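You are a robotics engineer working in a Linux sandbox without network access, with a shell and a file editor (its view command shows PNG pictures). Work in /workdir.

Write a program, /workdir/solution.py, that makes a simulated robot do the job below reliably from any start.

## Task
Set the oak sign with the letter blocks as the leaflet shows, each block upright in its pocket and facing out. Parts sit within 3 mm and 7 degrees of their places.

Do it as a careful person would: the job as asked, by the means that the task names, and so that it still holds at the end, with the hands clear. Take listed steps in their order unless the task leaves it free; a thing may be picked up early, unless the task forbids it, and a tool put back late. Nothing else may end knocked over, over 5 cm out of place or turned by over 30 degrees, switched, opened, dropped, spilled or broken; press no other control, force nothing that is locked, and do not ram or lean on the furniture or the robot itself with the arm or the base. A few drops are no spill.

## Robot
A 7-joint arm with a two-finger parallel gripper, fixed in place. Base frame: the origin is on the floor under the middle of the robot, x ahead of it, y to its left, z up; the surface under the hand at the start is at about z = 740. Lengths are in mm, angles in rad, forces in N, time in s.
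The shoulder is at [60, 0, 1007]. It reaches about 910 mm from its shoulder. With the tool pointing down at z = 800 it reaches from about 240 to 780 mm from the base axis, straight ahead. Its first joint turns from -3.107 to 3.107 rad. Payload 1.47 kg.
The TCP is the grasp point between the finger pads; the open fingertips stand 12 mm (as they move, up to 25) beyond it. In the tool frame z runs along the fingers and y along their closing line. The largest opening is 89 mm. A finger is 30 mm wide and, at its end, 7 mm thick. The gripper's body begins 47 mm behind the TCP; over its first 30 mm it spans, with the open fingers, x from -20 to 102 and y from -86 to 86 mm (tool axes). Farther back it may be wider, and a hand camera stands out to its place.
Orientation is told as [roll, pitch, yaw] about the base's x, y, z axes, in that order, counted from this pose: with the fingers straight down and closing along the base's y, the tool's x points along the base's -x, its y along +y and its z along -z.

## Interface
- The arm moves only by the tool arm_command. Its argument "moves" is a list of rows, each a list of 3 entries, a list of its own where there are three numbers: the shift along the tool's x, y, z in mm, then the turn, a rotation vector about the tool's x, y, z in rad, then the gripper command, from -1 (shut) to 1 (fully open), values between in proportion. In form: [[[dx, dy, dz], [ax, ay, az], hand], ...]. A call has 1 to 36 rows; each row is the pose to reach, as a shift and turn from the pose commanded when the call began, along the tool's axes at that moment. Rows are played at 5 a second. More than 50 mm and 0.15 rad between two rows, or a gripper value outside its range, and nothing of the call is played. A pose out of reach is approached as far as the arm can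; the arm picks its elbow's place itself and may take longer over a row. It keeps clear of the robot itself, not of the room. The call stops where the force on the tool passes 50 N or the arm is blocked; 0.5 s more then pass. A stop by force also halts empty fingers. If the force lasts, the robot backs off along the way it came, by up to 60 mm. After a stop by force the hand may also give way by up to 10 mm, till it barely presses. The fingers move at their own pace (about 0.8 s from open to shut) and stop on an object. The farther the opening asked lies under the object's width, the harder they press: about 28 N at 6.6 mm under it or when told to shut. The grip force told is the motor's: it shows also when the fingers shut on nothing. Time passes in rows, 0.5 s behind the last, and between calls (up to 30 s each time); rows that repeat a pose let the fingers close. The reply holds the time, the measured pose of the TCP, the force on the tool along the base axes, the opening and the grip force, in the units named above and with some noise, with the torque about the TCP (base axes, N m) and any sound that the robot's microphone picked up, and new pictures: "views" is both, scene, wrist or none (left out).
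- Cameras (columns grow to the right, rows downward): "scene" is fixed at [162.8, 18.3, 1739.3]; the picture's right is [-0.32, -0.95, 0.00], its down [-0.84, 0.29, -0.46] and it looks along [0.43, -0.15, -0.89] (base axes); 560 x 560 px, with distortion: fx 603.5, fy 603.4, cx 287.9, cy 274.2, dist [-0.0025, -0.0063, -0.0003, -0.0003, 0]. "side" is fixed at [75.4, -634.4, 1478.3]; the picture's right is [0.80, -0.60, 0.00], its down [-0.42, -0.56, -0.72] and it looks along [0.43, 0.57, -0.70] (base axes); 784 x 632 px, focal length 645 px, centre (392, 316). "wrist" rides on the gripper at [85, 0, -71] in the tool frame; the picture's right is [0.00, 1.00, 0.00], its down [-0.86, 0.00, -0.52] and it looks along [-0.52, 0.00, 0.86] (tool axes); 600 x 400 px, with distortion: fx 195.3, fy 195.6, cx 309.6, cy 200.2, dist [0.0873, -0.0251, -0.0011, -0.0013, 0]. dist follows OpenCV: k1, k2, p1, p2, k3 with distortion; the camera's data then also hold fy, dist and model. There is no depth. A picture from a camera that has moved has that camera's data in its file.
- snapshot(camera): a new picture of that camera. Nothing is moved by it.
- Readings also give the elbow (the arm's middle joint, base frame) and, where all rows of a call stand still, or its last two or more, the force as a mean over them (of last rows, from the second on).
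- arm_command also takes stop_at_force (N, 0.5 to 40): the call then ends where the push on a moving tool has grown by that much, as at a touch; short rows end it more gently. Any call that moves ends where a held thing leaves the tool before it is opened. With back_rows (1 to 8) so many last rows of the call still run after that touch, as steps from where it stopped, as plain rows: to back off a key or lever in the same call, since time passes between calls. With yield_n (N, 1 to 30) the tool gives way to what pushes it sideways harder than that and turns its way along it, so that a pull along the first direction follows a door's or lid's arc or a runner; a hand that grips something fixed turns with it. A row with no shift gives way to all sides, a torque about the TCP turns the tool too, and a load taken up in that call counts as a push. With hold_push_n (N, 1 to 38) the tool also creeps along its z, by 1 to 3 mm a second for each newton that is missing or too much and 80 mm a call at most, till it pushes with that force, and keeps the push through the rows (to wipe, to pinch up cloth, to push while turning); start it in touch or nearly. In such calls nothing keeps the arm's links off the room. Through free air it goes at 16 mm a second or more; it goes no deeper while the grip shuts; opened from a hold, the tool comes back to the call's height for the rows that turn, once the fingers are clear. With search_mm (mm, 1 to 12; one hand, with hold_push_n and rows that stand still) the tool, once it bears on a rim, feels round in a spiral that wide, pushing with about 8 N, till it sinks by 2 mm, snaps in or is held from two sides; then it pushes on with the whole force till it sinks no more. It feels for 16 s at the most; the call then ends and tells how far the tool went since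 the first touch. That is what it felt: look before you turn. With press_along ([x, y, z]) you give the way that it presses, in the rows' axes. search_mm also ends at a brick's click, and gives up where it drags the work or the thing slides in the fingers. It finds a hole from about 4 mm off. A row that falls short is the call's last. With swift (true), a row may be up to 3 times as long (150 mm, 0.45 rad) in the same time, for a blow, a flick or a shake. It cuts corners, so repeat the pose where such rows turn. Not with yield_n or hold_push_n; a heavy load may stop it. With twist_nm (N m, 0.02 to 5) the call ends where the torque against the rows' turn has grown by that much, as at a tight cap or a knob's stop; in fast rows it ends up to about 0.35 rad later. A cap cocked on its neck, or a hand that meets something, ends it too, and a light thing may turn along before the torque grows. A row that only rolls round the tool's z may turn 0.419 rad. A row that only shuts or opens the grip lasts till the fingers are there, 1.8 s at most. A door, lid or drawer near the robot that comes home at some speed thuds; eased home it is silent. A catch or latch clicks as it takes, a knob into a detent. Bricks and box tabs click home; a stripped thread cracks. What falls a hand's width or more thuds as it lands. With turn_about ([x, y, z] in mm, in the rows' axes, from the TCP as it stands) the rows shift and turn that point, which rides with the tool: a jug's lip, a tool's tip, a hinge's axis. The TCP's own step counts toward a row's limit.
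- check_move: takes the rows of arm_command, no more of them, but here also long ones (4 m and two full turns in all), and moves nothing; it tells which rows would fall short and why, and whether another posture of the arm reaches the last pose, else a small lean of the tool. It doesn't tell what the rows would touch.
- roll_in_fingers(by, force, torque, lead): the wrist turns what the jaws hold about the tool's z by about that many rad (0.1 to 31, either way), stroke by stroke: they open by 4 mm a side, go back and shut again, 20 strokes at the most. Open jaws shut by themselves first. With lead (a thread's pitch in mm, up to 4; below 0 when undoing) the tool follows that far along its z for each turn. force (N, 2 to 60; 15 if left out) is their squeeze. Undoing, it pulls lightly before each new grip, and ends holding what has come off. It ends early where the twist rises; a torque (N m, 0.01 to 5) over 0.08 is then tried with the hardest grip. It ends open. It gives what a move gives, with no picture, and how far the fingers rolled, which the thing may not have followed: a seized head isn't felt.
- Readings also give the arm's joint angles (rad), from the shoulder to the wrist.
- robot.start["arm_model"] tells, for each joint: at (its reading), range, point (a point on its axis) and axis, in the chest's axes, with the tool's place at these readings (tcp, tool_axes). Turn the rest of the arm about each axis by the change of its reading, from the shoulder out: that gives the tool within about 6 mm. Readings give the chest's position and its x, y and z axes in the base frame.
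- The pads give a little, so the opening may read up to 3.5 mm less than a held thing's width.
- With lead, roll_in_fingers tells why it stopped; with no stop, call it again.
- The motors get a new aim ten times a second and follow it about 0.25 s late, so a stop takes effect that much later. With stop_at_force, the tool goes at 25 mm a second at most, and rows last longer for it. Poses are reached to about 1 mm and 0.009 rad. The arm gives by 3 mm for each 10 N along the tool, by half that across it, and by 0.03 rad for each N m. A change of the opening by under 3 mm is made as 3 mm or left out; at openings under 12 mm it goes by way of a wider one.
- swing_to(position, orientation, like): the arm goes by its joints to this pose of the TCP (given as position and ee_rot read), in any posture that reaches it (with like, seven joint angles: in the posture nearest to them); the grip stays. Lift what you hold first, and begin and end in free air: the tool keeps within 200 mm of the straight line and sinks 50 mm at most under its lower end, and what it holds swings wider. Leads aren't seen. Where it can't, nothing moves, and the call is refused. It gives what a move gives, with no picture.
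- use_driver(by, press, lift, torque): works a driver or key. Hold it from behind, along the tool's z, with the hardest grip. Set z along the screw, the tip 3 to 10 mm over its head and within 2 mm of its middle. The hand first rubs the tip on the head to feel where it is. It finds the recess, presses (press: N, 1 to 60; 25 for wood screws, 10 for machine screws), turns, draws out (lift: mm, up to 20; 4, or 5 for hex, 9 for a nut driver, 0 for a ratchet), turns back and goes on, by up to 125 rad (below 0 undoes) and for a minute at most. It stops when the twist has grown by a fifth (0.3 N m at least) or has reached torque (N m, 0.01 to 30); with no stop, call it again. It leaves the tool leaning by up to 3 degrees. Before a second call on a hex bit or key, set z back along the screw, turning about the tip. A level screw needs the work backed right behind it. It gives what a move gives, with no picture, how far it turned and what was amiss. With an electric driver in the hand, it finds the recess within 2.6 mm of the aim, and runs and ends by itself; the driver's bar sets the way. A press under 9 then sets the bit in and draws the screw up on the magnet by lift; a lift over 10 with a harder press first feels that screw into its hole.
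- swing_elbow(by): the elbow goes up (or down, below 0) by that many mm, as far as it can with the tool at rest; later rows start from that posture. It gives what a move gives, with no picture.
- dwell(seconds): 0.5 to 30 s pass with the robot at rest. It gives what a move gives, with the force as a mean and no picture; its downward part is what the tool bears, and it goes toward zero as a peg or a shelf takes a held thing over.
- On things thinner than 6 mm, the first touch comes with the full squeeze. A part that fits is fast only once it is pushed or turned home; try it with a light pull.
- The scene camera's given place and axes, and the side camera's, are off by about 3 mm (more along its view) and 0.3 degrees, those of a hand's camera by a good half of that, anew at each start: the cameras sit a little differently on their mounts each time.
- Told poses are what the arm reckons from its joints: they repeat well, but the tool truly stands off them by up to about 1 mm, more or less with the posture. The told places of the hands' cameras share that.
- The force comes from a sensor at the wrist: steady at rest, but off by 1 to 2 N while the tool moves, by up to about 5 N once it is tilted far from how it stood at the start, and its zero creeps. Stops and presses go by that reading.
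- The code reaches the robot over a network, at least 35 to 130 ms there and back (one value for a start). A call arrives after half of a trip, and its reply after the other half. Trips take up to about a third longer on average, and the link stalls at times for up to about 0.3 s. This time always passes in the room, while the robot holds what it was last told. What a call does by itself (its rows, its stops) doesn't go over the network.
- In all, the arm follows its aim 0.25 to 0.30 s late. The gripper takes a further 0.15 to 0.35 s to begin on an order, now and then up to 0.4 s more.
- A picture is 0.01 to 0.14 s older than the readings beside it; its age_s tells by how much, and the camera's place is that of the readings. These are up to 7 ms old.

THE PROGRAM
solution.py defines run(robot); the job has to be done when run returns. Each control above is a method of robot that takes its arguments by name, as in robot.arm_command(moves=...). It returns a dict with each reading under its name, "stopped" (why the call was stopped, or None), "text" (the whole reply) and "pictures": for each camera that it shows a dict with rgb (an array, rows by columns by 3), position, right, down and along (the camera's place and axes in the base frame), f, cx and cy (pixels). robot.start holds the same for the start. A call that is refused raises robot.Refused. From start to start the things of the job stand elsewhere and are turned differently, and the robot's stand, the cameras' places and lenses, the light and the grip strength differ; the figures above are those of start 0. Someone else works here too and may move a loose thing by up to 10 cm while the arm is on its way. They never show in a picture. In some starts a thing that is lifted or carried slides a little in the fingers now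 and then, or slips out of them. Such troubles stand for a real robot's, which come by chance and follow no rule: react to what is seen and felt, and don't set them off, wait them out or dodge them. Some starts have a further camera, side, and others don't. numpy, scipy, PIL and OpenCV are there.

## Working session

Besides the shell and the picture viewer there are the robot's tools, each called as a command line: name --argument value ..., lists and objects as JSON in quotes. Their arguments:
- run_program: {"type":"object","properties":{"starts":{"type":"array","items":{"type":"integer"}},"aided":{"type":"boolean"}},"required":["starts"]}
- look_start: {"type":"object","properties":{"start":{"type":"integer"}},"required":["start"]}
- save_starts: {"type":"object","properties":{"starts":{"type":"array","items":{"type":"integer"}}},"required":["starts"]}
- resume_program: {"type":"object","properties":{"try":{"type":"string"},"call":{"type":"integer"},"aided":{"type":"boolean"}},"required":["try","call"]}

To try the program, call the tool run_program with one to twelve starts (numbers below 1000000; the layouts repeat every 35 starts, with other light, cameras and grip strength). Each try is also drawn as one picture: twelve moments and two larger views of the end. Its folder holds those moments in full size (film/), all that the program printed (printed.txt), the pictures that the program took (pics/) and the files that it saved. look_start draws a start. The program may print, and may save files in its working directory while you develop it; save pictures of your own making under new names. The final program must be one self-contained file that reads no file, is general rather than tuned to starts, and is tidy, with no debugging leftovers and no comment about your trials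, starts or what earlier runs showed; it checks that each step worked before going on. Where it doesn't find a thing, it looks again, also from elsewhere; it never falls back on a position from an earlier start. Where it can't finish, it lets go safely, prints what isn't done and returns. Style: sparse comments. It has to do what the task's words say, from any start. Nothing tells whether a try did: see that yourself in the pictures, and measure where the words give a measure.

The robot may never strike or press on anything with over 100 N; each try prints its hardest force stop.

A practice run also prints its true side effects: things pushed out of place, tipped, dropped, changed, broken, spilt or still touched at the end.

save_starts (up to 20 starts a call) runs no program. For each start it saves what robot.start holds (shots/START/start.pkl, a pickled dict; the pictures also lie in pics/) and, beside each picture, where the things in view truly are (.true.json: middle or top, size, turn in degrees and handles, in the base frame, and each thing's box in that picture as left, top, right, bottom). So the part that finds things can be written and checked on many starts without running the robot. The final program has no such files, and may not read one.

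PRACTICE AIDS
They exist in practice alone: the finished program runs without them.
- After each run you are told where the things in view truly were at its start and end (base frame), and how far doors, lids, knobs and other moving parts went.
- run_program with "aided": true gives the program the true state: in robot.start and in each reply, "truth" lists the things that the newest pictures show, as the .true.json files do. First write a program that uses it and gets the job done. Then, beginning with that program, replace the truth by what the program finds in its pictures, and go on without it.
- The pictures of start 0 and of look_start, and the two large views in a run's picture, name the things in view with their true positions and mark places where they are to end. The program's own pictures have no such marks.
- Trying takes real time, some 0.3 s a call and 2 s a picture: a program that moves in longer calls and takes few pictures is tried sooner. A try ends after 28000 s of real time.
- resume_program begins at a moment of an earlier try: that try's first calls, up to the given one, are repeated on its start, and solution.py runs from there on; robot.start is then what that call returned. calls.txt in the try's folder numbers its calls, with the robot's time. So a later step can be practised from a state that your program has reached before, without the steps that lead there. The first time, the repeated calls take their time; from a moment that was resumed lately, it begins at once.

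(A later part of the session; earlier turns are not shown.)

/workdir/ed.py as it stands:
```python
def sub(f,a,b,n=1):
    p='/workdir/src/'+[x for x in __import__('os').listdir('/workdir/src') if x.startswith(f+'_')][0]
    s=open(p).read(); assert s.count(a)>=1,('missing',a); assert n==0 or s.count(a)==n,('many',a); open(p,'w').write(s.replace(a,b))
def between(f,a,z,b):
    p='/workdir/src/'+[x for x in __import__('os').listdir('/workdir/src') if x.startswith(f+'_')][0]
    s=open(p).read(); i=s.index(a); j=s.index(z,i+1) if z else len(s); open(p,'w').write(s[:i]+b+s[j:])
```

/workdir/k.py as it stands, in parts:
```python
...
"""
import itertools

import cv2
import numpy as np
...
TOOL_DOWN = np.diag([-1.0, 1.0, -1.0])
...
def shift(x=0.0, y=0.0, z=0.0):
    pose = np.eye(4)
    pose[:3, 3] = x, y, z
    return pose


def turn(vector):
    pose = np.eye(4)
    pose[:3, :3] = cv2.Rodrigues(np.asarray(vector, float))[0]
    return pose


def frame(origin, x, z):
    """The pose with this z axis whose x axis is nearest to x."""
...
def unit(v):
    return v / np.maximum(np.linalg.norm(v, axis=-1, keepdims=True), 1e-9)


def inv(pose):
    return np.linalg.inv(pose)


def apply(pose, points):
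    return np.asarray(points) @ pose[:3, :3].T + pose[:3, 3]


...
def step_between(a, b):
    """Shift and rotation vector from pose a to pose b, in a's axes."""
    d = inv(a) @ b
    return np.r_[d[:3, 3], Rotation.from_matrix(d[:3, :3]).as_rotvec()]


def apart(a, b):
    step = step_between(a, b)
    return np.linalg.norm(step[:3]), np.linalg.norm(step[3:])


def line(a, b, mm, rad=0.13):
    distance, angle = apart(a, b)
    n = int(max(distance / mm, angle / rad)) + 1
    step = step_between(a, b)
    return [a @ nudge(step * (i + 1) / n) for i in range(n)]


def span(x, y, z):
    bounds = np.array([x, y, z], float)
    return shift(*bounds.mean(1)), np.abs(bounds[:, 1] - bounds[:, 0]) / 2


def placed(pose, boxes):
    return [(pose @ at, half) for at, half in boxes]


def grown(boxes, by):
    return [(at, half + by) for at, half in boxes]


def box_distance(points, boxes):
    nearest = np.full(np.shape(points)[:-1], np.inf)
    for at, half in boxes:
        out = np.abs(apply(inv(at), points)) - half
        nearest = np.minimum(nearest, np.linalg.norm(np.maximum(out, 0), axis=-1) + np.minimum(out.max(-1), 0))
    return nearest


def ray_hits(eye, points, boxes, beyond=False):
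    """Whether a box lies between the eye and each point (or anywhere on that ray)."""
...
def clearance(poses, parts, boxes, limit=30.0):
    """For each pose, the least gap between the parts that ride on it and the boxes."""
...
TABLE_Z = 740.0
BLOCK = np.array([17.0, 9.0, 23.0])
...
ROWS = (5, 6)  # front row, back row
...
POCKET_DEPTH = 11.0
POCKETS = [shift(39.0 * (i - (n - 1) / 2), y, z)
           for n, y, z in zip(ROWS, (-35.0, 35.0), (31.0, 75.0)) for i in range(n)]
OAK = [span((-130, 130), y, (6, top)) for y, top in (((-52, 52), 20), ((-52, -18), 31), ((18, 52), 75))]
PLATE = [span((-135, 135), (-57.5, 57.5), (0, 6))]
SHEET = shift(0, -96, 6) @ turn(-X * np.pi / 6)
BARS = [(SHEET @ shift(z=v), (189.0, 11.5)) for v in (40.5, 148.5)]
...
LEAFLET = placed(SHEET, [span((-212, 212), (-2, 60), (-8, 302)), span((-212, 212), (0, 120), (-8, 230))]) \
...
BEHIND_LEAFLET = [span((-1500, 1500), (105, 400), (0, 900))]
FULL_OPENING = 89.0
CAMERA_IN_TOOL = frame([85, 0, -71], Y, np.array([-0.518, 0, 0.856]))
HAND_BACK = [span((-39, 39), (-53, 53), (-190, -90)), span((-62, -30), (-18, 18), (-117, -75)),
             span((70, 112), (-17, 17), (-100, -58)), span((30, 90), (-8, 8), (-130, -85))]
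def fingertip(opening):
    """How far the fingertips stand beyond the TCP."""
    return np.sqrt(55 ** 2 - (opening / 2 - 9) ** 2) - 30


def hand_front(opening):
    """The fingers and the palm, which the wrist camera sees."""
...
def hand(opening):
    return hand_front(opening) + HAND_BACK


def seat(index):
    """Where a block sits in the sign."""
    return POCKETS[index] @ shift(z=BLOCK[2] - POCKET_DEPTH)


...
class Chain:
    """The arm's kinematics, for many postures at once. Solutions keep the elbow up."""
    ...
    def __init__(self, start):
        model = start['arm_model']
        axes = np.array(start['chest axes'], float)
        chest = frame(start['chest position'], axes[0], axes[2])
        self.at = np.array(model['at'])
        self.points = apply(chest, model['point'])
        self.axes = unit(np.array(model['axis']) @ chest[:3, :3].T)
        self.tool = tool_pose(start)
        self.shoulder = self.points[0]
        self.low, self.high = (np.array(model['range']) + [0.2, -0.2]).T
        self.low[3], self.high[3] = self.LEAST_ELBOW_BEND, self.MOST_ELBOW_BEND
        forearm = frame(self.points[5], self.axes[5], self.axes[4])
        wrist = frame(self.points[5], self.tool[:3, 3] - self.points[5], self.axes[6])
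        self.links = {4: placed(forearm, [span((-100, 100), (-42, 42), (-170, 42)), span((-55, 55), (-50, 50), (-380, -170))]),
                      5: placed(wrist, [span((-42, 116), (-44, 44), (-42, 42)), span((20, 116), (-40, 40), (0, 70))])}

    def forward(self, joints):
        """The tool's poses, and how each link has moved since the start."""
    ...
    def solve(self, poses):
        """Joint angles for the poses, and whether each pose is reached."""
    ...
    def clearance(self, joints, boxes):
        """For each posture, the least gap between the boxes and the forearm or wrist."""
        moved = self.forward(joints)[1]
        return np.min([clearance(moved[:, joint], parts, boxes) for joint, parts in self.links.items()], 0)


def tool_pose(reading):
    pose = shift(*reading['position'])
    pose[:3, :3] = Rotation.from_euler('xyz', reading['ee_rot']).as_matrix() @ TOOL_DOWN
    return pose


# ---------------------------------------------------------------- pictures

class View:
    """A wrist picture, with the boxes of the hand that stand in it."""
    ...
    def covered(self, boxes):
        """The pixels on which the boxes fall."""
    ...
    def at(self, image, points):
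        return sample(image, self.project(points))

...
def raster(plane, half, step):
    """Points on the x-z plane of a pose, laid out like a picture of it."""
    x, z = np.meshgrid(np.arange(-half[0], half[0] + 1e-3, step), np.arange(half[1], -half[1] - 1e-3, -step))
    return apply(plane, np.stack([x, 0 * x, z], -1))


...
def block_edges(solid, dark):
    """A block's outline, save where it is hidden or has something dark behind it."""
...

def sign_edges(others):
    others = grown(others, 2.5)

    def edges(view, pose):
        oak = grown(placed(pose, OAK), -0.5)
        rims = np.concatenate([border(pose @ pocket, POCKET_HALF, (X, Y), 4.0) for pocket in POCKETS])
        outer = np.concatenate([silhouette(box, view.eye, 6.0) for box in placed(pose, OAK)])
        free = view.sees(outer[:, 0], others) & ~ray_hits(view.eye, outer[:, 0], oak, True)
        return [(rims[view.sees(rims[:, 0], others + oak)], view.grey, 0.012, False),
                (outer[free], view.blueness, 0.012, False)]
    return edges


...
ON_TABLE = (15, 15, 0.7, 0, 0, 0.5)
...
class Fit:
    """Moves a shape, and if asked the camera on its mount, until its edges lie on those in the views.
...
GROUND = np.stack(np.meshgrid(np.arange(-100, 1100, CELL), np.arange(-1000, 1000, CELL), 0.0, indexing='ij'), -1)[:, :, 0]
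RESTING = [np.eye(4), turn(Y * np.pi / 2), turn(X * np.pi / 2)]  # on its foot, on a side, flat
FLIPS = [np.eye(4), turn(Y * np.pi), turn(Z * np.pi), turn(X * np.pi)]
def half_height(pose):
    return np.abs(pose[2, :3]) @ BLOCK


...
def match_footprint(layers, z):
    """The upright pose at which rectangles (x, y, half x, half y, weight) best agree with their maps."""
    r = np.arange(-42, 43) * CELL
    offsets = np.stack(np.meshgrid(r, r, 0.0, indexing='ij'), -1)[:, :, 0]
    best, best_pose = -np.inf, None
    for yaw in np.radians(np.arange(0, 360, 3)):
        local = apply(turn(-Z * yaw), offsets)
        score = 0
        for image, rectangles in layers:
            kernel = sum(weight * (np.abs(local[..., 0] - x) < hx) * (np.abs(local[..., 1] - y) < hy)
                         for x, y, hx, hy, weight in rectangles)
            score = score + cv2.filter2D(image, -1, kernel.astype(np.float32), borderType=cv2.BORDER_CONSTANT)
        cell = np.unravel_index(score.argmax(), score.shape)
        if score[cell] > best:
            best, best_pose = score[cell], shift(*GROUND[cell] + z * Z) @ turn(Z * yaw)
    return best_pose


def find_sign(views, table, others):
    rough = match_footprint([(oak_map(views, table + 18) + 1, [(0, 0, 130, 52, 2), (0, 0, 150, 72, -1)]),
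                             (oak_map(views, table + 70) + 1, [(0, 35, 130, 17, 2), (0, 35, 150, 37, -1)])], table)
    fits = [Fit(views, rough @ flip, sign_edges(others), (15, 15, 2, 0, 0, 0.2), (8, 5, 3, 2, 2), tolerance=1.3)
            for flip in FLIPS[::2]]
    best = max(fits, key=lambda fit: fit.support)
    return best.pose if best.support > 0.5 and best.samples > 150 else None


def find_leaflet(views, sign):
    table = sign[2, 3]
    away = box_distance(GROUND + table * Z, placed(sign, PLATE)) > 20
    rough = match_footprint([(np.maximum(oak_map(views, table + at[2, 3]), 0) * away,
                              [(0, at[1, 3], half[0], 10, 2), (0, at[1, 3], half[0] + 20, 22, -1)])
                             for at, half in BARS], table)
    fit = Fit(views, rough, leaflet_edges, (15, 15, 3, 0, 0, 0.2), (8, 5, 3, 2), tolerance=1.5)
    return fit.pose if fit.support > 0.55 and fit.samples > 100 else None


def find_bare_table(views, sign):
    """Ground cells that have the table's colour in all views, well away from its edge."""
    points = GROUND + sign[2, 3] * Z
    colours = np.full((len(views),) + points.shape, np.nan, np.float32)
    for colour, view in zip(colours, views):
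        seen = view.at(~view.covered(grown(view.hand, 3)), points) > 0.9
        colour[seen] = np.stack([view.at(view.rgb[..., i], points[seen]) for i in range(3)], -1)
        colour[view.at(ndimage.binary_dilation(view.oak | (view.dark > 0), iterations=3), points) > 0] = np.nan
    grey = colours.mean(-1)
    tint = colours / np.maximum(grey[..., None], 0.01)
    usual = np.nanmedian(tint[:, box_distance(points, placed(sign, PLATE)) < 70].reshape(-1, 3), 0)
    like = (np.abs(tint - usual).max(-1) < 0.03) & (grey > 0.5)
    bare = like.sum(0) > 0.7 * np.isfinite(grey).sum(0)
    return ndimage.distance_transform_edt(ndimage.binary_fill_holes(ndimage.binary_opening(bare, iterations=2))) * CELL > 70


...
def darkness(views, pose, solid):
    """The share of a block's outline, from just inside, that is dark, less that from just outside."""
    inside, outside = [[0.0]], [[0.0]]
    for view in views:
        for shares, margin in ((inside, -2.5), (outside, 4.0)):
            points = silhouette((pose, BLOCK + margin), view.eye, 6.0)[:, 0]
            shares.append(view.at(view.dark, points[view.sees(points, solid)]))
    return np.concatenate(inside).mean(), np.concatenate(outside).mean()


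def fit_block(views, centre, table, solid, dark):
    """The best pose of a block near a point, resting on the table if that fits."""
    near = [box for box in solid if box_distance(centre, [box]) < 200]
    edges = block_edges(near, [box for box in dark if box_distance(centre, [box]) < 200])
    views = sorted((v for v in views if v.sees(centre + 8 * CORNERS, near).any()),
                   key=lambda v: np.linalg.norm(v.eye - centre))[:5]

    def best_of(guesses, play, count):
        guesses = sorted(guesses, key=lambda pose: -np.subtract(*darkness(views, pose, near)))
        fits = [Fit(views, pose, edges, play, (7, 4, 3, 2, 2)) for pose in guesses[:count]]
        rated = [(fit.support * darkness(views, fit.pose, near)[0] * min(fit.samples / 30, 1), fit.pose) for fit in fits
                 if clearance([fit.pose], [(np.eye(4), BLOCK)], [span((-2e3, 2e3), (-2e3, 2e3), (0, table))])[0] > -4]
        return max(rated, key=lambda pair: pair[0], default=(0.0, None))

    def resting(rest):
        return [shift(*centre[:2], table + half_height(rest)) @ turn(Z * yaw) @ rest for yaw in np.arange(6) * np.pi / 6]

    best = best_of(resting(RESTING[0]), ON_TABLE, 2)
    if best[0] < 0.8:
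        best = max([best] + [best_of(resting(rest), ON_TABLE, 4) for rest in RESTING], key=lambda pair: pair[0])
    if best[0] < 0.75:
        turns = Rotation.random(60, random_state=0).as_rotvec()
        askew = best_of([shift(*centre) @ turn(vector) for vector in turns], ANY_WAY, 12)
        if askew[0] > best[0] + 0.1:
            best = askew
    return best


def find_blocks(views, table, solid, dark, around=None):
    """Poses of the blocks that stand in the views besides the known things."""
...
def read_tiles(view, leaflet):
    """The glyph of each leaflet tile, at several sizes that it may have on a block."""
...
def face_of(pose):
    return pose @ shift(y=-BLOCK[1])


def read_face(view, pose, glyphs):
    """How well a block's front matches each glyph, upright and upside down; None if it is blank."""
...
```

```bash
cd /workdir; python3 - <<'E'
from ed import *
between('e','def find_leaflet','def find_bare','''def find_leaflet(views, sign):
    """Tries each oak-coloured stripe of the right length as a bar of the leaflet."""
    fits = []
    for view, (bar, half) in itertools.product(views, BARS):
        oak = view.oak & ~view.covered(grown(placed(sign, OAK), 8))
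        labels, count = ndimage.label(view.at(oak, GROUND + (sign[2, 3] + bar[2, 3]) * Z) > 0.5, np.ones((3, 3)))
        for label in range(1, count + 1):
            points = GROUND[labels == label]
            along = np.linalg.svd(points - points.mean(0), full_matrices=False)[2][0]
            along *= np.sign(np.cross(along, points.mean(0))[2])
            extent = (points - points.mean(0)) @ along
            if abs(np.ptp(extent) - 2 * half[0]) < 35:
                middle = points.mean(0) + along * (extent.max() + extent.min()) / 2 + sign[2, 3] * Z
                fits.append(Fit(views, frame(middle, along, Z) @ shift(y=-bar[1, 3]), leaflet_edges,
                                (15, 15, 3, 0, 0, 0.2), (8, 5, 3, 2), tolerance=1.5))
    return best_pose(fits, 0.55)


''')
sub('e','''    best = max(fits, key=lambda fit: fit.support)
    return best.pose if best.support > 0.5 and best.samples > 150 else None
''','''    return best_pose(fits, 0.6)
''')
sub('e','def find_sign(','''def best_pose(fits, least_support):
    good = [fit for fit in fits if fit.support > least_support and fit.samples > 100]
    return max(good, key=lambda fit: fit.support).pose if good else None


def find_sign(''')
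sub('e','np.arange(0, 360, 3)','np.arange(0, 360, 4)')
sub('e','''        if askew[0] > best[0] + 0.1:
''','''        if askew[0] > max(best[0] + 0.1, 0.6) and clearance([askew[1]], [(np.eye(4), BLOCK)], near + dark)[0] < 5:
''')
sub('e','''    if best[0] < 0.75:
''','''    if best[0] < 0.75 and box_distance(centre, near + dark) < 35:
''')
sub('e','''    """The share of a block's outline, from just inside, that is dark, less that from just outside."""''','''    """The dark share of the views just inside a block's outline, and just outside it."""''')
E
cat > src/f_arm.py <<'E'
# ---------------------------------------------------------------- moving

class Surprise(Exception):
    """Things are not as they were believed to be."""


class Arm:
    ROWS_PER_CALL = 24

    def __init__(self, robot):
        self.robot = robot
        self.chain = Chain(robot.start)
        self.reading = robot.start
        self.aim = self.pose
        self.asked_opening = FULL_OPENING

    @property
    def pose(self):
        return tool_pose(self.reading)

    @property
    def joints(self):
        return np.array(self.reading['joint angles'])

    @property
    def opening(self):
        return float(np.clip(self.reading['grip_width'], 0, FULL_OPENING))

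    def play(self, poses, **options):
        """Goes through the poses, one to a row. Returns why it stopped early, if it did."""
        grip = 2 * float(self.asked_opening) / FULL_OPENING - 1
        for first in range(0, len(poses), self.ROWS_PER_CALL):
            part = poses[first:first + self.ROWS_PER_CALL]
            steps = [step_between(self.aim, pose).tolist() for pose in part]
            self.reading = self.robot.arm_command(moves=[[s[:3], s[3:], grip] for s in steps], **options)
            self.aim = self.pose if self.reading['stopped'] or 'hold_push_n' in options else part[-1]
            if self.reading['stopped']:
                break
        return self.reading['stopped']

    def follow(self, corners, mm=35.0, **options):
        poses = []
        for a, b in zip([self.aim] + list(corners), corners):
            poses += line(a, b, mm)
        return self.play(poses, **options)

    def set_opening(self, opening):
        self.asked_opening = opening
        self.play([self.aim])

    def swing(self, pose):
        """Goes by the joints to the elbow-up posture of a pose; False if it can't."""
        angles = Rotation.from_matrix(pose[:3, :3] @ TOOL_DOWN).as_euler('xyz')
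        try:
            self.reading = self.robot.swing_to(position=pose[:3, 3].tolist(), orientation=angles.tolist(),
                                               like=self.chain.solve(pose)[0][0].tolist())
        except self.robot.Refused:
            return False
        self.aim = self.pose if self.reading['stopped'] else pose
        return not self.reading['stopped']


E
cat > src/g_plan.py <<'E'
# ---------------------------------------------------------------- planning

Grasp = namedtuple('Grasp', 'tool width opening cost')  # tool: the tool's pose in the block's frame

HOVER = 50.0
RELEASE_GAP = 8.0


class Block:
    def __init__(self, pose):
        self.pose = pose
        self.matches = None  # how well its glyph matches each tile, once read
        self.back_seen = False
        self.pocket = None
        self.setbacks = 0

    @property
    def box(self):
        return self.pose, BLOCK


def raised(poses, by):
    return shift(z=by) @ poses


def hover_for(tools):
    """Poses above and behind grasps, from which the fingers slide straight on to the block."""
    tools = np.array(tools)
    way, closing = Z - 0.7 * tools[..., :3, 2], tools[..., :3, 1]
    tools[..., :3, 3] += HOVER * unit(way - closing * (way * closing).sum(-1, keepdims=True))
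    return tools


def grasps_of(pose, skews=(0.0,)):
    """Ways to take a block by its faces or its sides. With a skew, the closing fingers turn it square."""
    pad = np.array([[x, 0, -z] for x in np.linspace(-13, 13, 7) for z in np.linspace(1.5, 28.5, 10)])
    found = []
    for axis, sense, skew in itertools.product(range(3), (1, -1), skews):
        if abs(pose[2, axis]) > 0.75 or (skew and axis != 1):
            continue
        closing = turn(Z * skew)[:3, :3] @ pose[:3, axis] * sense
        down = unit(closing * closing[2] - Z)
        square = frame(pose[:3, 3], np.cross(closing, down), down)
        top, width = np.abs(down @ pose[:3, :3]) @ BLOCK, 2 * BLOCK[axis]
        for tilt, sink, depth in itertools.product(np.radians(np.arange(-70, 71, 10)), (0, 9, 17), (18, 12, 6, 0)):
            if abs(tilt) < 0.2 and sink != 9:
                continue
            tips = inv(pose) @ square @ shift(z=sink - top) @ turn(Y * tilt) @ shift(z=depth)
            cover = (np.abs(apply(tips, pad)) < BLOCK).all(1).mean()
            if cover > 0.22:
                cost = 2 * (1 - cover) + abs(tilt) + 3 * abs(skew) + abs(closing[2])
                found.append(Grasp(tips @ shift(z=-fingertip(width)), width, width + 14 + 34 * abs(np.sin(skew)), cost))
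    return found


def viewpoints(target, azimuths, elevations, distances, pitches=(-0.35, 0.0, 0.3)):
    """Tool poses from which the wrist camera has a point in view."""
    mounts = [turn(Z * roll) @ turn(X * pitch) @ inv(CAMERA_IN_TOOL)
              for roll in np.arange(8) * np.pi / 4 for pitch in pitches]
    cameras = []
    for azimuth, elevation, distance in itertools.product(azimuths, elevations, distances):
        out = (turn(Z * azimuth) @ turn(-Y * elevation))[:3, 0]
        cameras.append(frame(target + distance * out, np.cross(Z, out), -out))
    tools = (np.array(cameras)[:, None] @ np.array(mounts)).reshape(-1, 4, 4)
    return tools[tools[:, 2, 2] < -0.3]


class World:
    """What is known of the things on the table, and which moves are free among them."""

    def __init__(self, chain):
        self.chain = chain
        self.sign = self.leaflet = self.bare = None
        self.table = TABLE_Z
        self.blocks = []

    def block_boxes(self, but=None):
        return [block.box for block in self.blocks if block is not but]

    def solid(self, but=None):
        return placed(self.sign, OAK) + placed(self.leaflet, LEAFLET + BEHIND_LEAFLET) + self.block_boxes(but)

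    def dark(self, but=None):
        return placed(self.sign, PLATE) + placed(self.leaflet, LEAFLET) + self.block_boxes(but)

    def obstacles(self, but=None):
        return (placed(self.sign, OAK + PLATE) + grown(placed(self.leaflet, LEAFLET + BEHIND_LEAFLET), 8)
                + [span((-2e3, 2e3), (-2e3, 2e3), (0, self.table))] + self.block_boxes(but))

    def on_table(self, pose):
        return np.abs(pose[2, :3]).max() > 0.998 and abs(pose[2, 3] - half_height(pose) - self.table) < 4

    def room(self, tools, parts, boxes, least):
        """For each tool pose, the gap that it leaves (-inf if too small or out of reach) and its joints."""
        tools = np.asarray(tools).reshape(-1, 4, 4)
        gaps, joints = clearance(tools, parts, boxes), np.zeros((len(tools), 7))
        free = gaps >= least
        if free.any():
            joints[free], reached = self.chain.solve(tools[free])
            free[free] = reached & (np.abs(joints[free, 6]) < 2.75) & (self.chain.clearance(joints[free], boxes) > 8)
        return np.where(free, gaps, -np.inf), joints

    def free_grasps(self, block, skews=(0.0,)):
        grasps, boxes, free = grasps_of(block.pose, skews), self.obstacles(block), []
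        for width, opening in sorted({(g.width, g.opening) for g in grasps}):
            group = [g for g in grasps if (g.width, g.opening) == (width, opening)]
            tools = block.pose @ np.array([g.tool for g in group])
            parts, hovers = hand(opening) + hand_front(width), hover_for(tools)
            gaps, low = self.room(tools, parts, boxes, 2.5)
            above, high = self.room(hovers, parts, boxes, 4)
            gaps = np.minimum(gaps, clearance((tools + hovers) / 2, parts, boxes))
            ok = (gaps >= 2.5) & (above > 0) & (np.abs(low - high).max(1) < 0.8)
            free += [g._replace(cost=g.cost + 0.15 * max(7 - gap, 0)) for g, gap, good in zip(group, gaps, ok) if good]
        return sorted(free, key=lambda g: g.cost)

    def sign_top(self):
        return max([self.table + 75] + [b.pose[2, 3] + BLOCK[2] for b in self.blocks if b.pocket is not None])

    def over_pocket(self, pocket):
        """Where a block is held for a last look before it goes into a pocket."""
        goal = self.sign @ seat(pocket)
        return raised(goal, max(self.sign_top() + 12 + BLOCK[2] - goal[2, 3], 40))

    def plan_setting(self, block, grasps, pockets):
        """The best grasp and pocket with which a block goes straight into the sign, or None."""
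        options = [(g, p) for g in grasps for p in pockets if abs(g.tool[1, 1]) > 0.995 and g.tool[2, 2] < -0.92]
        if not options:
            return None
        boxes, parts = self.obstacles(block), hand(2 * BLOCK[1] + RELEASE_GAP) + hand_front(2 * BLOCK[1])
        gaps = self.room([self.sign @ seat(p) @ g.tool for g, p in options], parts, boxes, 2)[0]
        above, joints = self.room([self.over_pocket(p) @ g.tool for g, p in options], parts, boxes, 5)
        twist = np.abs(joints[:, 6] - self.chain.solve([block.pose @ g.tool for g, _ in options])[0][:, 6])
        costs = np.array([g.cost for g, _ in options]) + 0.15 * np.maximum(5 - np.minimum(gaps, above), 0) + 0.02 * twist
        return options[costs.argmin()] if np.isfinite(costs.min()) else None

    def parking_spots(self, block):
        points = GROUND[self.bare][::7] + (self.table + 20) * Z
        room = box_distance(points, self.solid(block))
        reach = np.linalg.norm((points - self.chain.shoulder)[:, :2], axis=1)
        costs = (4 * np.maximum(130 - room, 0) + 2 * np.maximum(np.abs(reach - 500) - 50, 0)
                 + 0.2 * np.linalg.norm(points - block.pose[:3, 3], axis=1))
        costs[room < 45] = np.inf
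        for _ in range(5):
            if np.isfinite(costs).any():
                spot = points[costs.argmin()]
                costs[np.linalg.norm(points - spot, axis=1) < 90] = np.inf
                yield spot

    def plan_parking(self, block, grasps, anyhow=False):
        """A grasp and a pose on the bare table that bring a block nearer to standing upright within easy reach."""
        stages = [FLIPS[:1] if block.matches is not None else FLIPS[:2]]
        if anyhow or block.pose[2, 2] < -0.5 or not self.on_table(block.pose):
            stages += [[rest, rest.T] for rest in RESTING[1:]] + [FLIPS[1:2]]
        grasps = list({tuple(np.round(g.tool[:3, :3], 2).ravel() + 0): g for g in grasps[::-1]}.values())
        boxes = self.obstacles(block)
        for rests, spot in itertools.product(stages, list(self.parking_spots(block))):
            outward = np.arctan2(spot[1], spot[0] - self.chain.shoulder[0])
            goals = [(shift(*spot[:2], self.table + half_height(rest)) @ turn(Z * (outward + yaw)) @ rest, yaw)
                     for rest in rests for yaw in np.radians([35, 60, 90, 120, 145, -35, -60, -90, -120, -145])]
            options = [(g, goal, goal @ squared(g.tool)) for g in grasps for goal, _ in goals]
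            options = [option for option in options if option[2][2, 2] < -0.3]
            if not options:
                continue
            tools = np.array([tool for _, _, tool in options])
            parts = hand(max(g.width for g in grasps) + 14) + hand_front(2 * BLOCK[1])
            gaps, joints = self.room(tools, parts, boxes, 2.5)
            above = np.minimum(self.room(hover_for(tools), parts, boxes, 5)[0], self.room(raised(tools, 62), parts, boxes, 5)[0])
            twist = np.abs(joints - self.chain.solve([block.pose @ g.tool for g, _, _ in options])[0]).max(1)
            costs = (np.array([g.cost for g, _, _ in options]) + 0.15 * np.maximum(7 - np.minimum(gaps, above), 0)
                     + 0.1 * twist + 0.5 * tools[:, 2, 2])
            if np.isfinite(costs.min()):
                return options[costs.argmin()][:2]
        return None

    def best_viewpoint(self, tools, costs, points, parts, joints_now, subject=None):
        """The cheapest free tool pose from which nothing hides the points, or None."""
        gaps, joints = self.room(tools, parts, self.obstacles() + self.headroom(), 10)
        costs = costs + 0.05 * np.abs(joints - joints_now).max(1) + 0.3 * tools[:, 2, 2] + 0.01 * np.maximum(20 - gaps, 0)
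        for i in np.argsort(costs)[:np.isfinite(costs).sum()]:
            eye = (tools[i] @ CAMERA_IN_TOOL)[:3, 3]
            if not ray_hits(eye, points, self.solid(subject) + grown(placed(tools[i], parts[:-len(HAND_BACK)]), 4)).any():
                return tools[i]
        return None

    def headroom(self):
        """Space kept free in case a block has been put somewhere else."""
        return [span((-2e3, 2e3), (-2e3, 2e3), (0, self.table + 2 * BLOCK[2]))]

    def route(self, start, goal, parts, but):
        """Tool poses that rise from start and cross to a place above the goal, no higher than they need."""
        boxes = self.obstacles(but)
        near_sign = placed(self.sign, [span((-235, 235), (-160, 160), (0, self.sign_top() - self.table))])
        tight = min(clearance([start, goal], parts, boxes).min() - 1, 3)
        for level, pull in itertools.product((0, 105, 120, 135, 150, 170, 200, 250, 330), (0, 0.2, 0.5)):
            ends = []
            for pose in (start, goal):
                rise = max(self.table + level - pose[2, 3], 0)
                out = (pose[:3, 3] - self.chain.shoulder) * [1, 1, 0]
                ends.append(shift(*rise * (Z - pull * unit(out) * (np.linalg.norm(out) > 550))) @ pose)
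            (first, last), reached = self.chain.solve(ends)
            if not reached.all():
                continue
            count = int(max(np.abs(last - first).max() / 0.09, apart(*ends)[0] / 28)) + 2
            joints = np.linspace(first, last, count)
            across = [ends[0], *self.chain.forward(joints)[0][1:-1], ends[1]]
            if (clearance(across, parts, boxes + self.headroom() + near_sign).min() > 10
                    and self.chain.clearance(joints, boxes).min() > 8
                    and clearance(line(start, ends[0], 10) + line(goal, ends[1], 10), parts, boxes).min() > tight):
                return across
        return None


E
cat > src/h_job.py <<'E'
# ---------------------------------------------------------------- the job

# Survey poses: azimuth from the middle of the work, distance from the shoulder, height and outward tilt.
SURVEY = [(-0.65, 420, 340, 0.6), (-0.5, 600, 340, 0.3), (-0.2, 340, 340, 0.3), (0.0, 480, 340, 0.85),
          (0.2, 340, 340, 0.3), (0.5, 600, 340, 0.3), (0.65, 420, 340, 0.6)]
WIDER_SURVEY = [(1.2, 500, 340, 0.5), (0.9, 620, 340, 0.7), (0.35, 560, 360, 0.9), (0.0, 600, 340, 0.3),
                (-0.35, 560, 360, 0.9), (-0.9, 620, 340, 0.7), (-1.2, 500, 340, 0.5)]
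SURVEY_OPENING = 15.0
GOOD_MATCH = 0.75


class Job:
    def __init__(self, robot):
        self.robot = robot
        self.arm = Arm(robot)
        self.world = World(self.arm.chain)
        self.mount = np.eye(4)
        self.glyphs = None
        self.held = self.grasp = None
        scene = robot.start['pictures']['scene']
        eye, along = np.array(scene['position']), np.array(scene['along'])
        middle = eye + along * (TABLE_Z - eye[2]) / along[2] - self.arm.chain.shoulder
        self.azimuth = np.arctan2(middle[1], middle[0])

    # -- moving and looking

    def load(self):
        return [(inv(self.grasp.tool), BLOCK)] if self.held else []

    def check(self, stopped):
        if self.held and self.arm.opening < self.grasp.width - 6:
            self.world.blocks.remove(self.held)
            self.held = None
            raise Surprise('a block slipped out of the fingers')
        if stopped:
            raise Surprise(stopped)

    def travel(self, goal, opening=None):
        arm = self.arm
        opening = arm.opening if self.held or opening is None else opening
        across = self.world.route(arm.aim, goal, self.load() + hand_front(arm.opening) + hand(opening), self.held)
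        if across is None:
            raise Surprise('no free way')
        self.check(arm.follow(across[:1], 25))
        if not self.held:
            arm.asked_opening = opening
        stopped = arm.follow(across[1:])
        self.check('force' in (stopped or '') and stopped)
        self.check(not arm.swing(across[-1]) and stopped)
        self.check(arm.follow([goal, goal], 25))

    def look(self):
        picture = self.robot.snapshot(camera='wrist')['pictures']['wrist']
        return View(picture, placed(self.arm.pose, hand_front(self.arm.opening) + self.load()), self.mount)

    def look_from(self, tools, costs, points, subject=None):
        """A view of the points from the best of some tool poses; None if none is free."""
        opening = self.arm.opening if self.held else FULL_OPENING
        tool = self.world.best_viewpoint(tools, costs, points, self.load() + hand(opening), self.arm.joints, subject)
        if tool is None:
            return None
        self.travel(tool, opening)
        return self.look()

    def look_around(self, target, azimuths, distance):
        views = []
        for azimuth in azimuths:
            tools = viewpoints(target, azimuth + np.array([0, -0.4, 0.4]), (0.95, 1.15, 1.35), (distance, 1.3 * distance))
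            wanted = target + distance * (turn(Z * azimuth) @ turn(-Y * 0.95))[:3, 0]
            costs = np.linalg.norm((tools @ CAMERA_IN_TOOL)[:, :3, 3] - wanted, axis=1) / 200
            views.append(self.look_from(tools, costs, np.zeros((0, 3))))
        return [view for view in views if view]

    def rise(self):
        """Lifts the hand clear of everything on the table."""
        arm, height = self.arm, self.world.table + 300
        if arm.aim[2, 3] < height - 200:
            self.check(arm.follow([hover_for(arm.aim)], 15) and None)
        out = (arm.aim[:3, 3] - arm.chain.shoulder) * [1, 1, 0]
        rise = max(height - arm.aim[2, 3], 0)
        self.check(arm.follow([shift(*rise * (Z - 0.4 * unit(out) * (np.linalg.norm(out) > 550))) @ arm.aim]) and None)

    def sweep(self, stations):
        poses = [shift(*self.arm.chain.shoulder[:2]) @ turn(Z * (self.azimuth + azimuth))
                 @ shift(out, 0, self.world.table + height) @ turn(-Y * tilt) @ turn(X * np.pi)
                 for azimuth, out, height, tilt in stations]
        self.rise()
        if not self.held:
            self.arm.set_opening(SURVEY_OPENING)
        if apart(self.arm.aim, poses[-1])[0] < apart(self.arm.aim, poses[0])[0]:
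            poses.reverse()
        views = []
        for pose in poses:
            if self.world.leaflet is not None:
                self.travel(pose)
            elif not self.arm.swing(pose):
                continue
            views.append(self.look())
        return views

    # -- finding out where things are

    def survey(self):
        world, views = self.world, []
        for stations in (SURVEY, WIDER_SURVEY):
            views += self.sweep(stations)
            if not self.locate_furniture(views):
                continue
            if self.glyphs is None:
                self.calibrate(views)
                self.read_leaflet()
                world.bare = find_bare_table(views, world.sign)
            self.locate_blocks(views)
            if len(world.blocks) < len(POCKETS):
                views += self.look_around(apply(world.sign, 40 * Z), heading(world.sign) + np.arange(4) * np.pi / 2, 220)
                self.locate_blocks(views)
            if len(world.blocks) >= len(POCKETS):
                return
        if self.glyphs is None:
            raise Surprise('the sign or the leaflet was not found')

    def locate_furniture(self, views):
        world = self.world
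        seated = [block for block in world.blocks if block.pocket is not None]
        sign = find_sign(views, world.table, [(seat(block.pocket), BLOCK) for block in seated])
        leaflet = None if sign is None else find_leaflet(views, sign)
        if sign is None or (leaflet is None and world.leaflet is None):
            return False
        world.sign, world.leaflet = sign, world.leaflet if leaflet is None else leaflet
        for block in seated:
            block.pose = sign @ seat(block.pocket)
        return True

    def calibrate(self, views):
        """Finds how the wrist camera sits on its mount, from close views round the sign."""
        world = self.world
        close = self.look_around(apply(world.sign, 50 * Z), self.azimuth + np.radians([140, 60, -60, -140]), 150)
        fit = Fit(views + close, world.sign, sign_edges([], []), (15, 15, 1.5, 0, 0, 0.2), (8, 5, 3, 2, 2), mount=self.mount)
        if fit.support < 0.6:
            raise Surprise('the views of the sign disagree')
        self.mount, world.sign, world.table = fit.mount, fit.pose, fit.pose[2, 3]

    def read_leaflet(self):
        world = self.world
        sheet = world.leaflet @ SHEET
        middle = apply(sheet, 145 * Z)
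        corners = apply(sheet, [[x, -15, z] for x in (-180, -90, 0, 90, 180) for z in (55, 240)])
        tools = viewpoints(middle, heading(sheet) - np.pi / 2 + np.array([0, -0.3, 0.3]), (0.5, 0.7, 0.9), (250, 300, 360), (-0.35, -0.2))
        sight = middle - (tools @ CAMERA_IN_TOOL)[:, :3, 3]
        view = self.look_from(tools, np.linalg.norm(sight, axis=1) / 200 - 2 * unit(sight) @ sheet[:3, 1]
                              + np.abs(tools[:, 2, 1]), corners)
        fit = view and Fit([view], world.leaflet, leaflet_edges, (8, 8, 5, 0.02, 0.02, 0.1), (5, 3, 2), tolerance=1.5)
        if not view or fit.support < 0.6:
            raise Surprise('the leaflet could not be read')
        self.glyphs = read_tiles(view, fit.pose)

    def locate_blocks(self, views):
        """Keeps the known blocks that are still in their places, and adds any others."""
        world = self.world
        if self.held:
            self.held.pose = raised(self.arm.pose @ inv(self.grasp.tool), 0)
        kept = []
        for block in world.blocks:
            if block is not self.held:
                solid = world.solid(block)
                fit = Fit(views, block.pose, block_edges(solid, world.dark(block)), (2, 2, 1, 0, 0, 0.05), (3, 2))
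                if darkness(views, block.pose, solid)[0] < 0.85 or (fit.samples > 20 and fit.support < 0.6):
                    continue
            kept.append(block)
        world.blocks = kept
        found = find_blocks(views, world.table, world.solid(self.held), world.dark(self.held))
        world.blocks += [Block(pose) for pose in found]

    def refine(self, block, view):
        world = self.world
        play = ON_TABLE if world.on_table(block.pose) else (2, 2, 2, 0.08, 0.08, 0.08)
        fit = Fit([view], block.pose, block_edges(world.solid(block), world.dark(block)), play, (9, 6, 4, 3, 3), tolerance=1.5)
        if fit.samples < 12 and darkness([view], block.pose, world.solid(block))[0] > 0.6:
            return
        if fit.support < 0.55:
            raise Surprise('a block is not where it was')
        block.pose = fit.pose

    def read(self, block):
        """Looks at a block's faces until its glyph is read. False if no view of it is to be had."""
        for _ in range(3):
            view = None
            sides = [block.pose] if block.back_seen else [block.pose, block.pose @ FLIPS[2]]
            for side in sorted(sides, key=lambda pose: pose[:3, 1] @ (self.arm.aim[:3, 3] - pose[:3, 3])):
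                view = view or self.look_at_face(block, side)
                if view:
                    break
            if not view:
                return False
            block.pose = side
            self.refine(block, view)
            matches = read_face(view, block.pose, self.glyphs)
            if matches is None:
                block.pose, block.back_seen = block.pose @ FLIPS[2], True
            elif matches.max() > GOOD_MATCH:
                way_up = matches.max(1).argmax()
                block.pose, block.matches = block.pose @ FLIPS[way_up], matches[way_up]
                return True
            else:
                return False
        return False

    def look_at_face(self, block, side):
        face = face_of(side)
        tools = viewpoints(face[:3, 3], heading(side) + np.arange(12) * np.pi / 6, (0.6, 0.85, 1.1), (135, 170, 220))
        sight = face[:3, 3] - (tools @ CAMERA_IN_TOOL)[:, :3, 3]
        sharpness = 195 * (sight @ face[:3, 1]) / (sight ** 2).sum(1)
        good = sharpness > 0.6
        return self.look_from(tools[good], -sharpness[good], raster(face, (15, 20), 10).reshape(-1, 3), block)

    # -- handling blocks

    def pick(self, block, grasp):
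        arm = self.arm
        self.travel(hover_for(block.pose @ grasp.tool), grasp.opening)
        self.refine(block, self.look())
        tool = block.pose @ grasp.tool
        self.check(arm.follow([hover_for(tool), tool], 10, stop_at_force=5))
        self.refine(block, self.look())
        arm.set_opening(0)
        if abs(arm.opening - grasp.width) > 4:
            arm.set_opening(grasp.opening)
            raise Surprise('the fingers missed a block')
        self.held, self.grasp = block, grasp._replace(tool=squared(inv(block.pose) @ arm.pose))
        self.look()
        self.check(arm.follow([raised(arm.aim, 6), hover_for(arm.aim)], 15))

    def release(self, opening):
        block, arm = self.held, self.arm
        block.pose, self.held = arm.pose @ inv(self.grasp.tool), None
        arm.set_opening(opening)
        self.check(arm.follow([hover_for(arm.aim)], 12))

    def park(self, goal):
        block, arm = self.held, self.arm
        tool = goal @ self.grasp.tool
        self.travel(raised(tool, 62))
        view = self.look()
        touched = arm.follow([raised(tool, -12)], 5, stop_at_force=4)
        self.check(None)
        self.release(self.grasp.width + 14)
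        block.pose = shift(*(block.pose - goal)[:2, 3]) @ goal
        self.refine(block, self.look())

    def set_in(self, pocket):
        block, arm, world = self.held, self.arm, self.world
        self.travel(world.over_pocket(pocket) @ self.grasp.tool)
        view = self.look()
        fit = Fit([view], world.sign, sign_edges(world.block_boxes(block), []), (3, 3, 0.7, 0, 0, 0.02), (5, 3, 2, 2))
        if fit.support < 0.5:
            raise Surprise('the sign is not where it was')
        tool = fit.pose @ seat(pocket) @ self.grasp.tool
        self.check(arm.follow([raised(tool, arm.aim[2, 3] - tool[2, 3]), raised(tool, POCKET_DEPTH + 3)], 10, stop_at_force=4))
        self.look()
        arm.follow([raised(tool, -3)], 2, stop_at_force=4)
        self.check(None)
        if arm.pose[2, 3] - tool[2, 3] > 3:
            arm.play([arm.aim] * 3, hold_push_n=9, search_mm=3, press_along=(-arm.aim[2, :3]).tolist())
            self.check(None)
        if arm.pose[2, 3] - tool[2, 3] > 3:
            self.check(arm.follow([raised(arm.aim, 50)], 10))
            return
        self.release(self.grasp.width + RELEASE_GAP)
        block.pose, block.pocket = world.sign @ seat(pocket), pocket
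        self.look()

    # -- deciding

    def pockets_for(self, block):
        taken = {other.pocket for other in self.world.blocks}
        if block.matches is None:
            return []
        return [i for i, match in enumerate(block.matches) if match > block.matches.max() - 0.03 and i not in taken]

    def move_on(self, block):
        """Takes a block into the sign, or else to a better place. False if there is no way to now."""
        world = self.world
        grasps = world.free_grasps(block)
        plan = world.plan_setting(block, grasps, self.pockets_for(block))
        if plan:
            self.pick(block, plan[0])
            self.set_in(plan[1])
            return True
        plan = world.plan_parking(block, grasps) or world.plan_parking(block, world.free_grasps(block, (-0.45, -0.25, 0.25, 0.45)))
        if plan:
            self.pick(block, plan[0])
            self.park(plan[1])
        return bool(plan)

    def put_down(self):
        self.held.pose = self.arm.pose @ inv(self.grasp.tool)
        plan = self.world.plan_parking(self.held, [self.grasp], anyhow=True)
        if not plan:
            raise Surprise('no room to put a block down')
        self.park(plan[1])

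    def advance(self):
        """Does the next step. False if none is left that can be done."""
        if self.held:
            self.put_down()
            return True
        loose = sorted((b for b in self.world.blocks if b.pocket is None),
                       key=lambda b: np.linalg.norm(b.pose[:3, 3] - self.arm.aim[:3, 3]))
        unread = [block for block in loose if block.matches is None]
        wanted = sorted((b for b in loose if self.pockets_for(b)), key=lambda b: self.pockets_for(b)[0])
        front = [block for block in wanted if self.pockets_for(block)[0] < ROWS[0]]
        return (any(self.read(block) for block in unread)
                or any(self.move_on(block) for block in front + unread + wanted[len(front):]))

    def empty_pockets(self):
        return sorted(set(range(len(POCKETS))) - {block.pocket for block in self.world.blocks})

    def work(self):
        for _ in range(4):
            try:
                self.survey()
                if not self.empty_pockets():
                    return
                for _ in range(50):
                    if not self.advance():
                        break
            except Surprise as surprise:
                print('Looking again:', surprise)


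def run(robot):
    job = Job(robot)
    job.work()
    print('Empty:', job.empty_pockets())
E
python3 - <<'E'
from ed import *
sub('a','import itertools\n','import itertools\nfrom collections import namedtuple\n')
sub('a','rad=0.13','rad=0.11')
sub('a','def inv(pose)','def heading(pose):\n    return np.arctan2(pose[1, 0], pose[0, 0])\n\n\ndef inv(pose)')
sub('g','def grasps_of(','''def squared(tool):
    """A tool pose in a block's frame, after the fingers have turned the block square and centred it."""
    closing = tool[:3, 1]
    axis = np.abs(closing).argmax()
    square = np.eye(3)[axis] * np.sign(closing[axis])
    tool = turn(unit(np.cross(closing, square)) * np.arccos(min(closing @ square, 1))) @ tool
    tool[axis, 3] = 0
    return tool


def grasps_of(''')
sub('d','''def sign_edges(others):
    others = grown(others, 2.5)

    def edges(view, pose):
''','''def sign_edges(beside, riding):
    """The pockets' rims and the oak's outline, save where boxes beside the sign or riding on it hide them."""
    def edges(view, pose):
        others = grown(beside + placed(pose, riding), 2.5)
''')
sub('e','def find_sign(views, table, others)','def find_sign(views, table, riding)')
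sub('e','sign_edges(others)','sign_edges([], riding)')
E
cat src/[a-h]_*.py > k.py; python3 t2.py 2>&1 | grep -E '^(43|81|133|169|Trace|.*Error)' | cut -c1-200
cat > leaf.py <<'E'
from k import *
from tl import load,pickle
out={}
for s in range(35):
    d,th=load(s); t=[t for t in th if t['name'].startswith('oak')][0]
    S=shift(*t['centre'][:2],740)@turn(Z*np.radians(t['yaw']))
    V=[View(d['pictures'][c],[],np.eye(4)) for c in ('scene','side')]
    out[s]=L=find_leaflet(V,S); print(s,None if L is None else (L[:3,3].round().tolist(),round(np.degrees(heading(L)))),end=' ')
pickle.dump(out,open('leaf.pkl','wb'))
E
python3 leaf.py
```

```text
Traceback (most recent call last):
TypeError: sign_edges() missing 1 required positional argument: 'riding'
0 ([834.0, -123.0, 744.0], -86) 1 ([862.0, -57.0, 738.0], -91) 2 ([866.0, 99.0, 739.0], -90) 3 ([906.0, 1.0, 742.0], -90) 4 ([851.0, 37.0, 739.0], -95) 5 ([831.0, 157.0, 733.0], -90) 6 ([909.0, -108.0, 735.0], -89) 7 ([958.0, -17.0, 744.0], -90) 8 ([856.0, -108.0, 748.0], -89) 9 ([736.0, -557.0, 732.0], -135) 10 ([960.0, 141.0, 739.0], -90) 11 ([786.0, 158.0, 743.0], -103) 12 ([872.0, 183.0, 741.0], -90) 13 ([917.0, -50.0, 740.0], -90) 14 ([858.0, -70.0, 739.0], -90) 15 ([827.0, -24.0, 749.0], -89) 16 ([844.0, -128.0, 742.0], -90) 17 ([842.0, 93.0, 741.0], -92) 18 ([854.0, 5.0, 735.0], -87) 19 ([869.0, 198.0, 734.0], -91) 20 ([907.0, 54.0, 741.0], -90) 21 ([913.0, 59.0, 743.0], -89) 22 ([897.0, 25.0, 746.0], -93) 23 ([895.0, 128.0, 728.0], -94) 24 ([864.0, 101.0, 744.0], -90) 25 ([910.0, -55.0, 743.0], -90) 26 ([845.0, -136.0, 747.0], -93) 27 ([911.0, -87.0, 746.0], -90) 28 ([931.0, -16.0, 734.0], -87) 29 ([916.0, 50.0, 737.0], -90) 30 ([835.0, 62.0, 746.0], -89) 31 ([907.0, 137.0, 750.0], -89) 32 ([864.0, 48.0, 748.0], -90)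 33 ([902.0, -241.0, 743.0], -91) 34 ([859.0, -5.0, 742.0], -90) 
```

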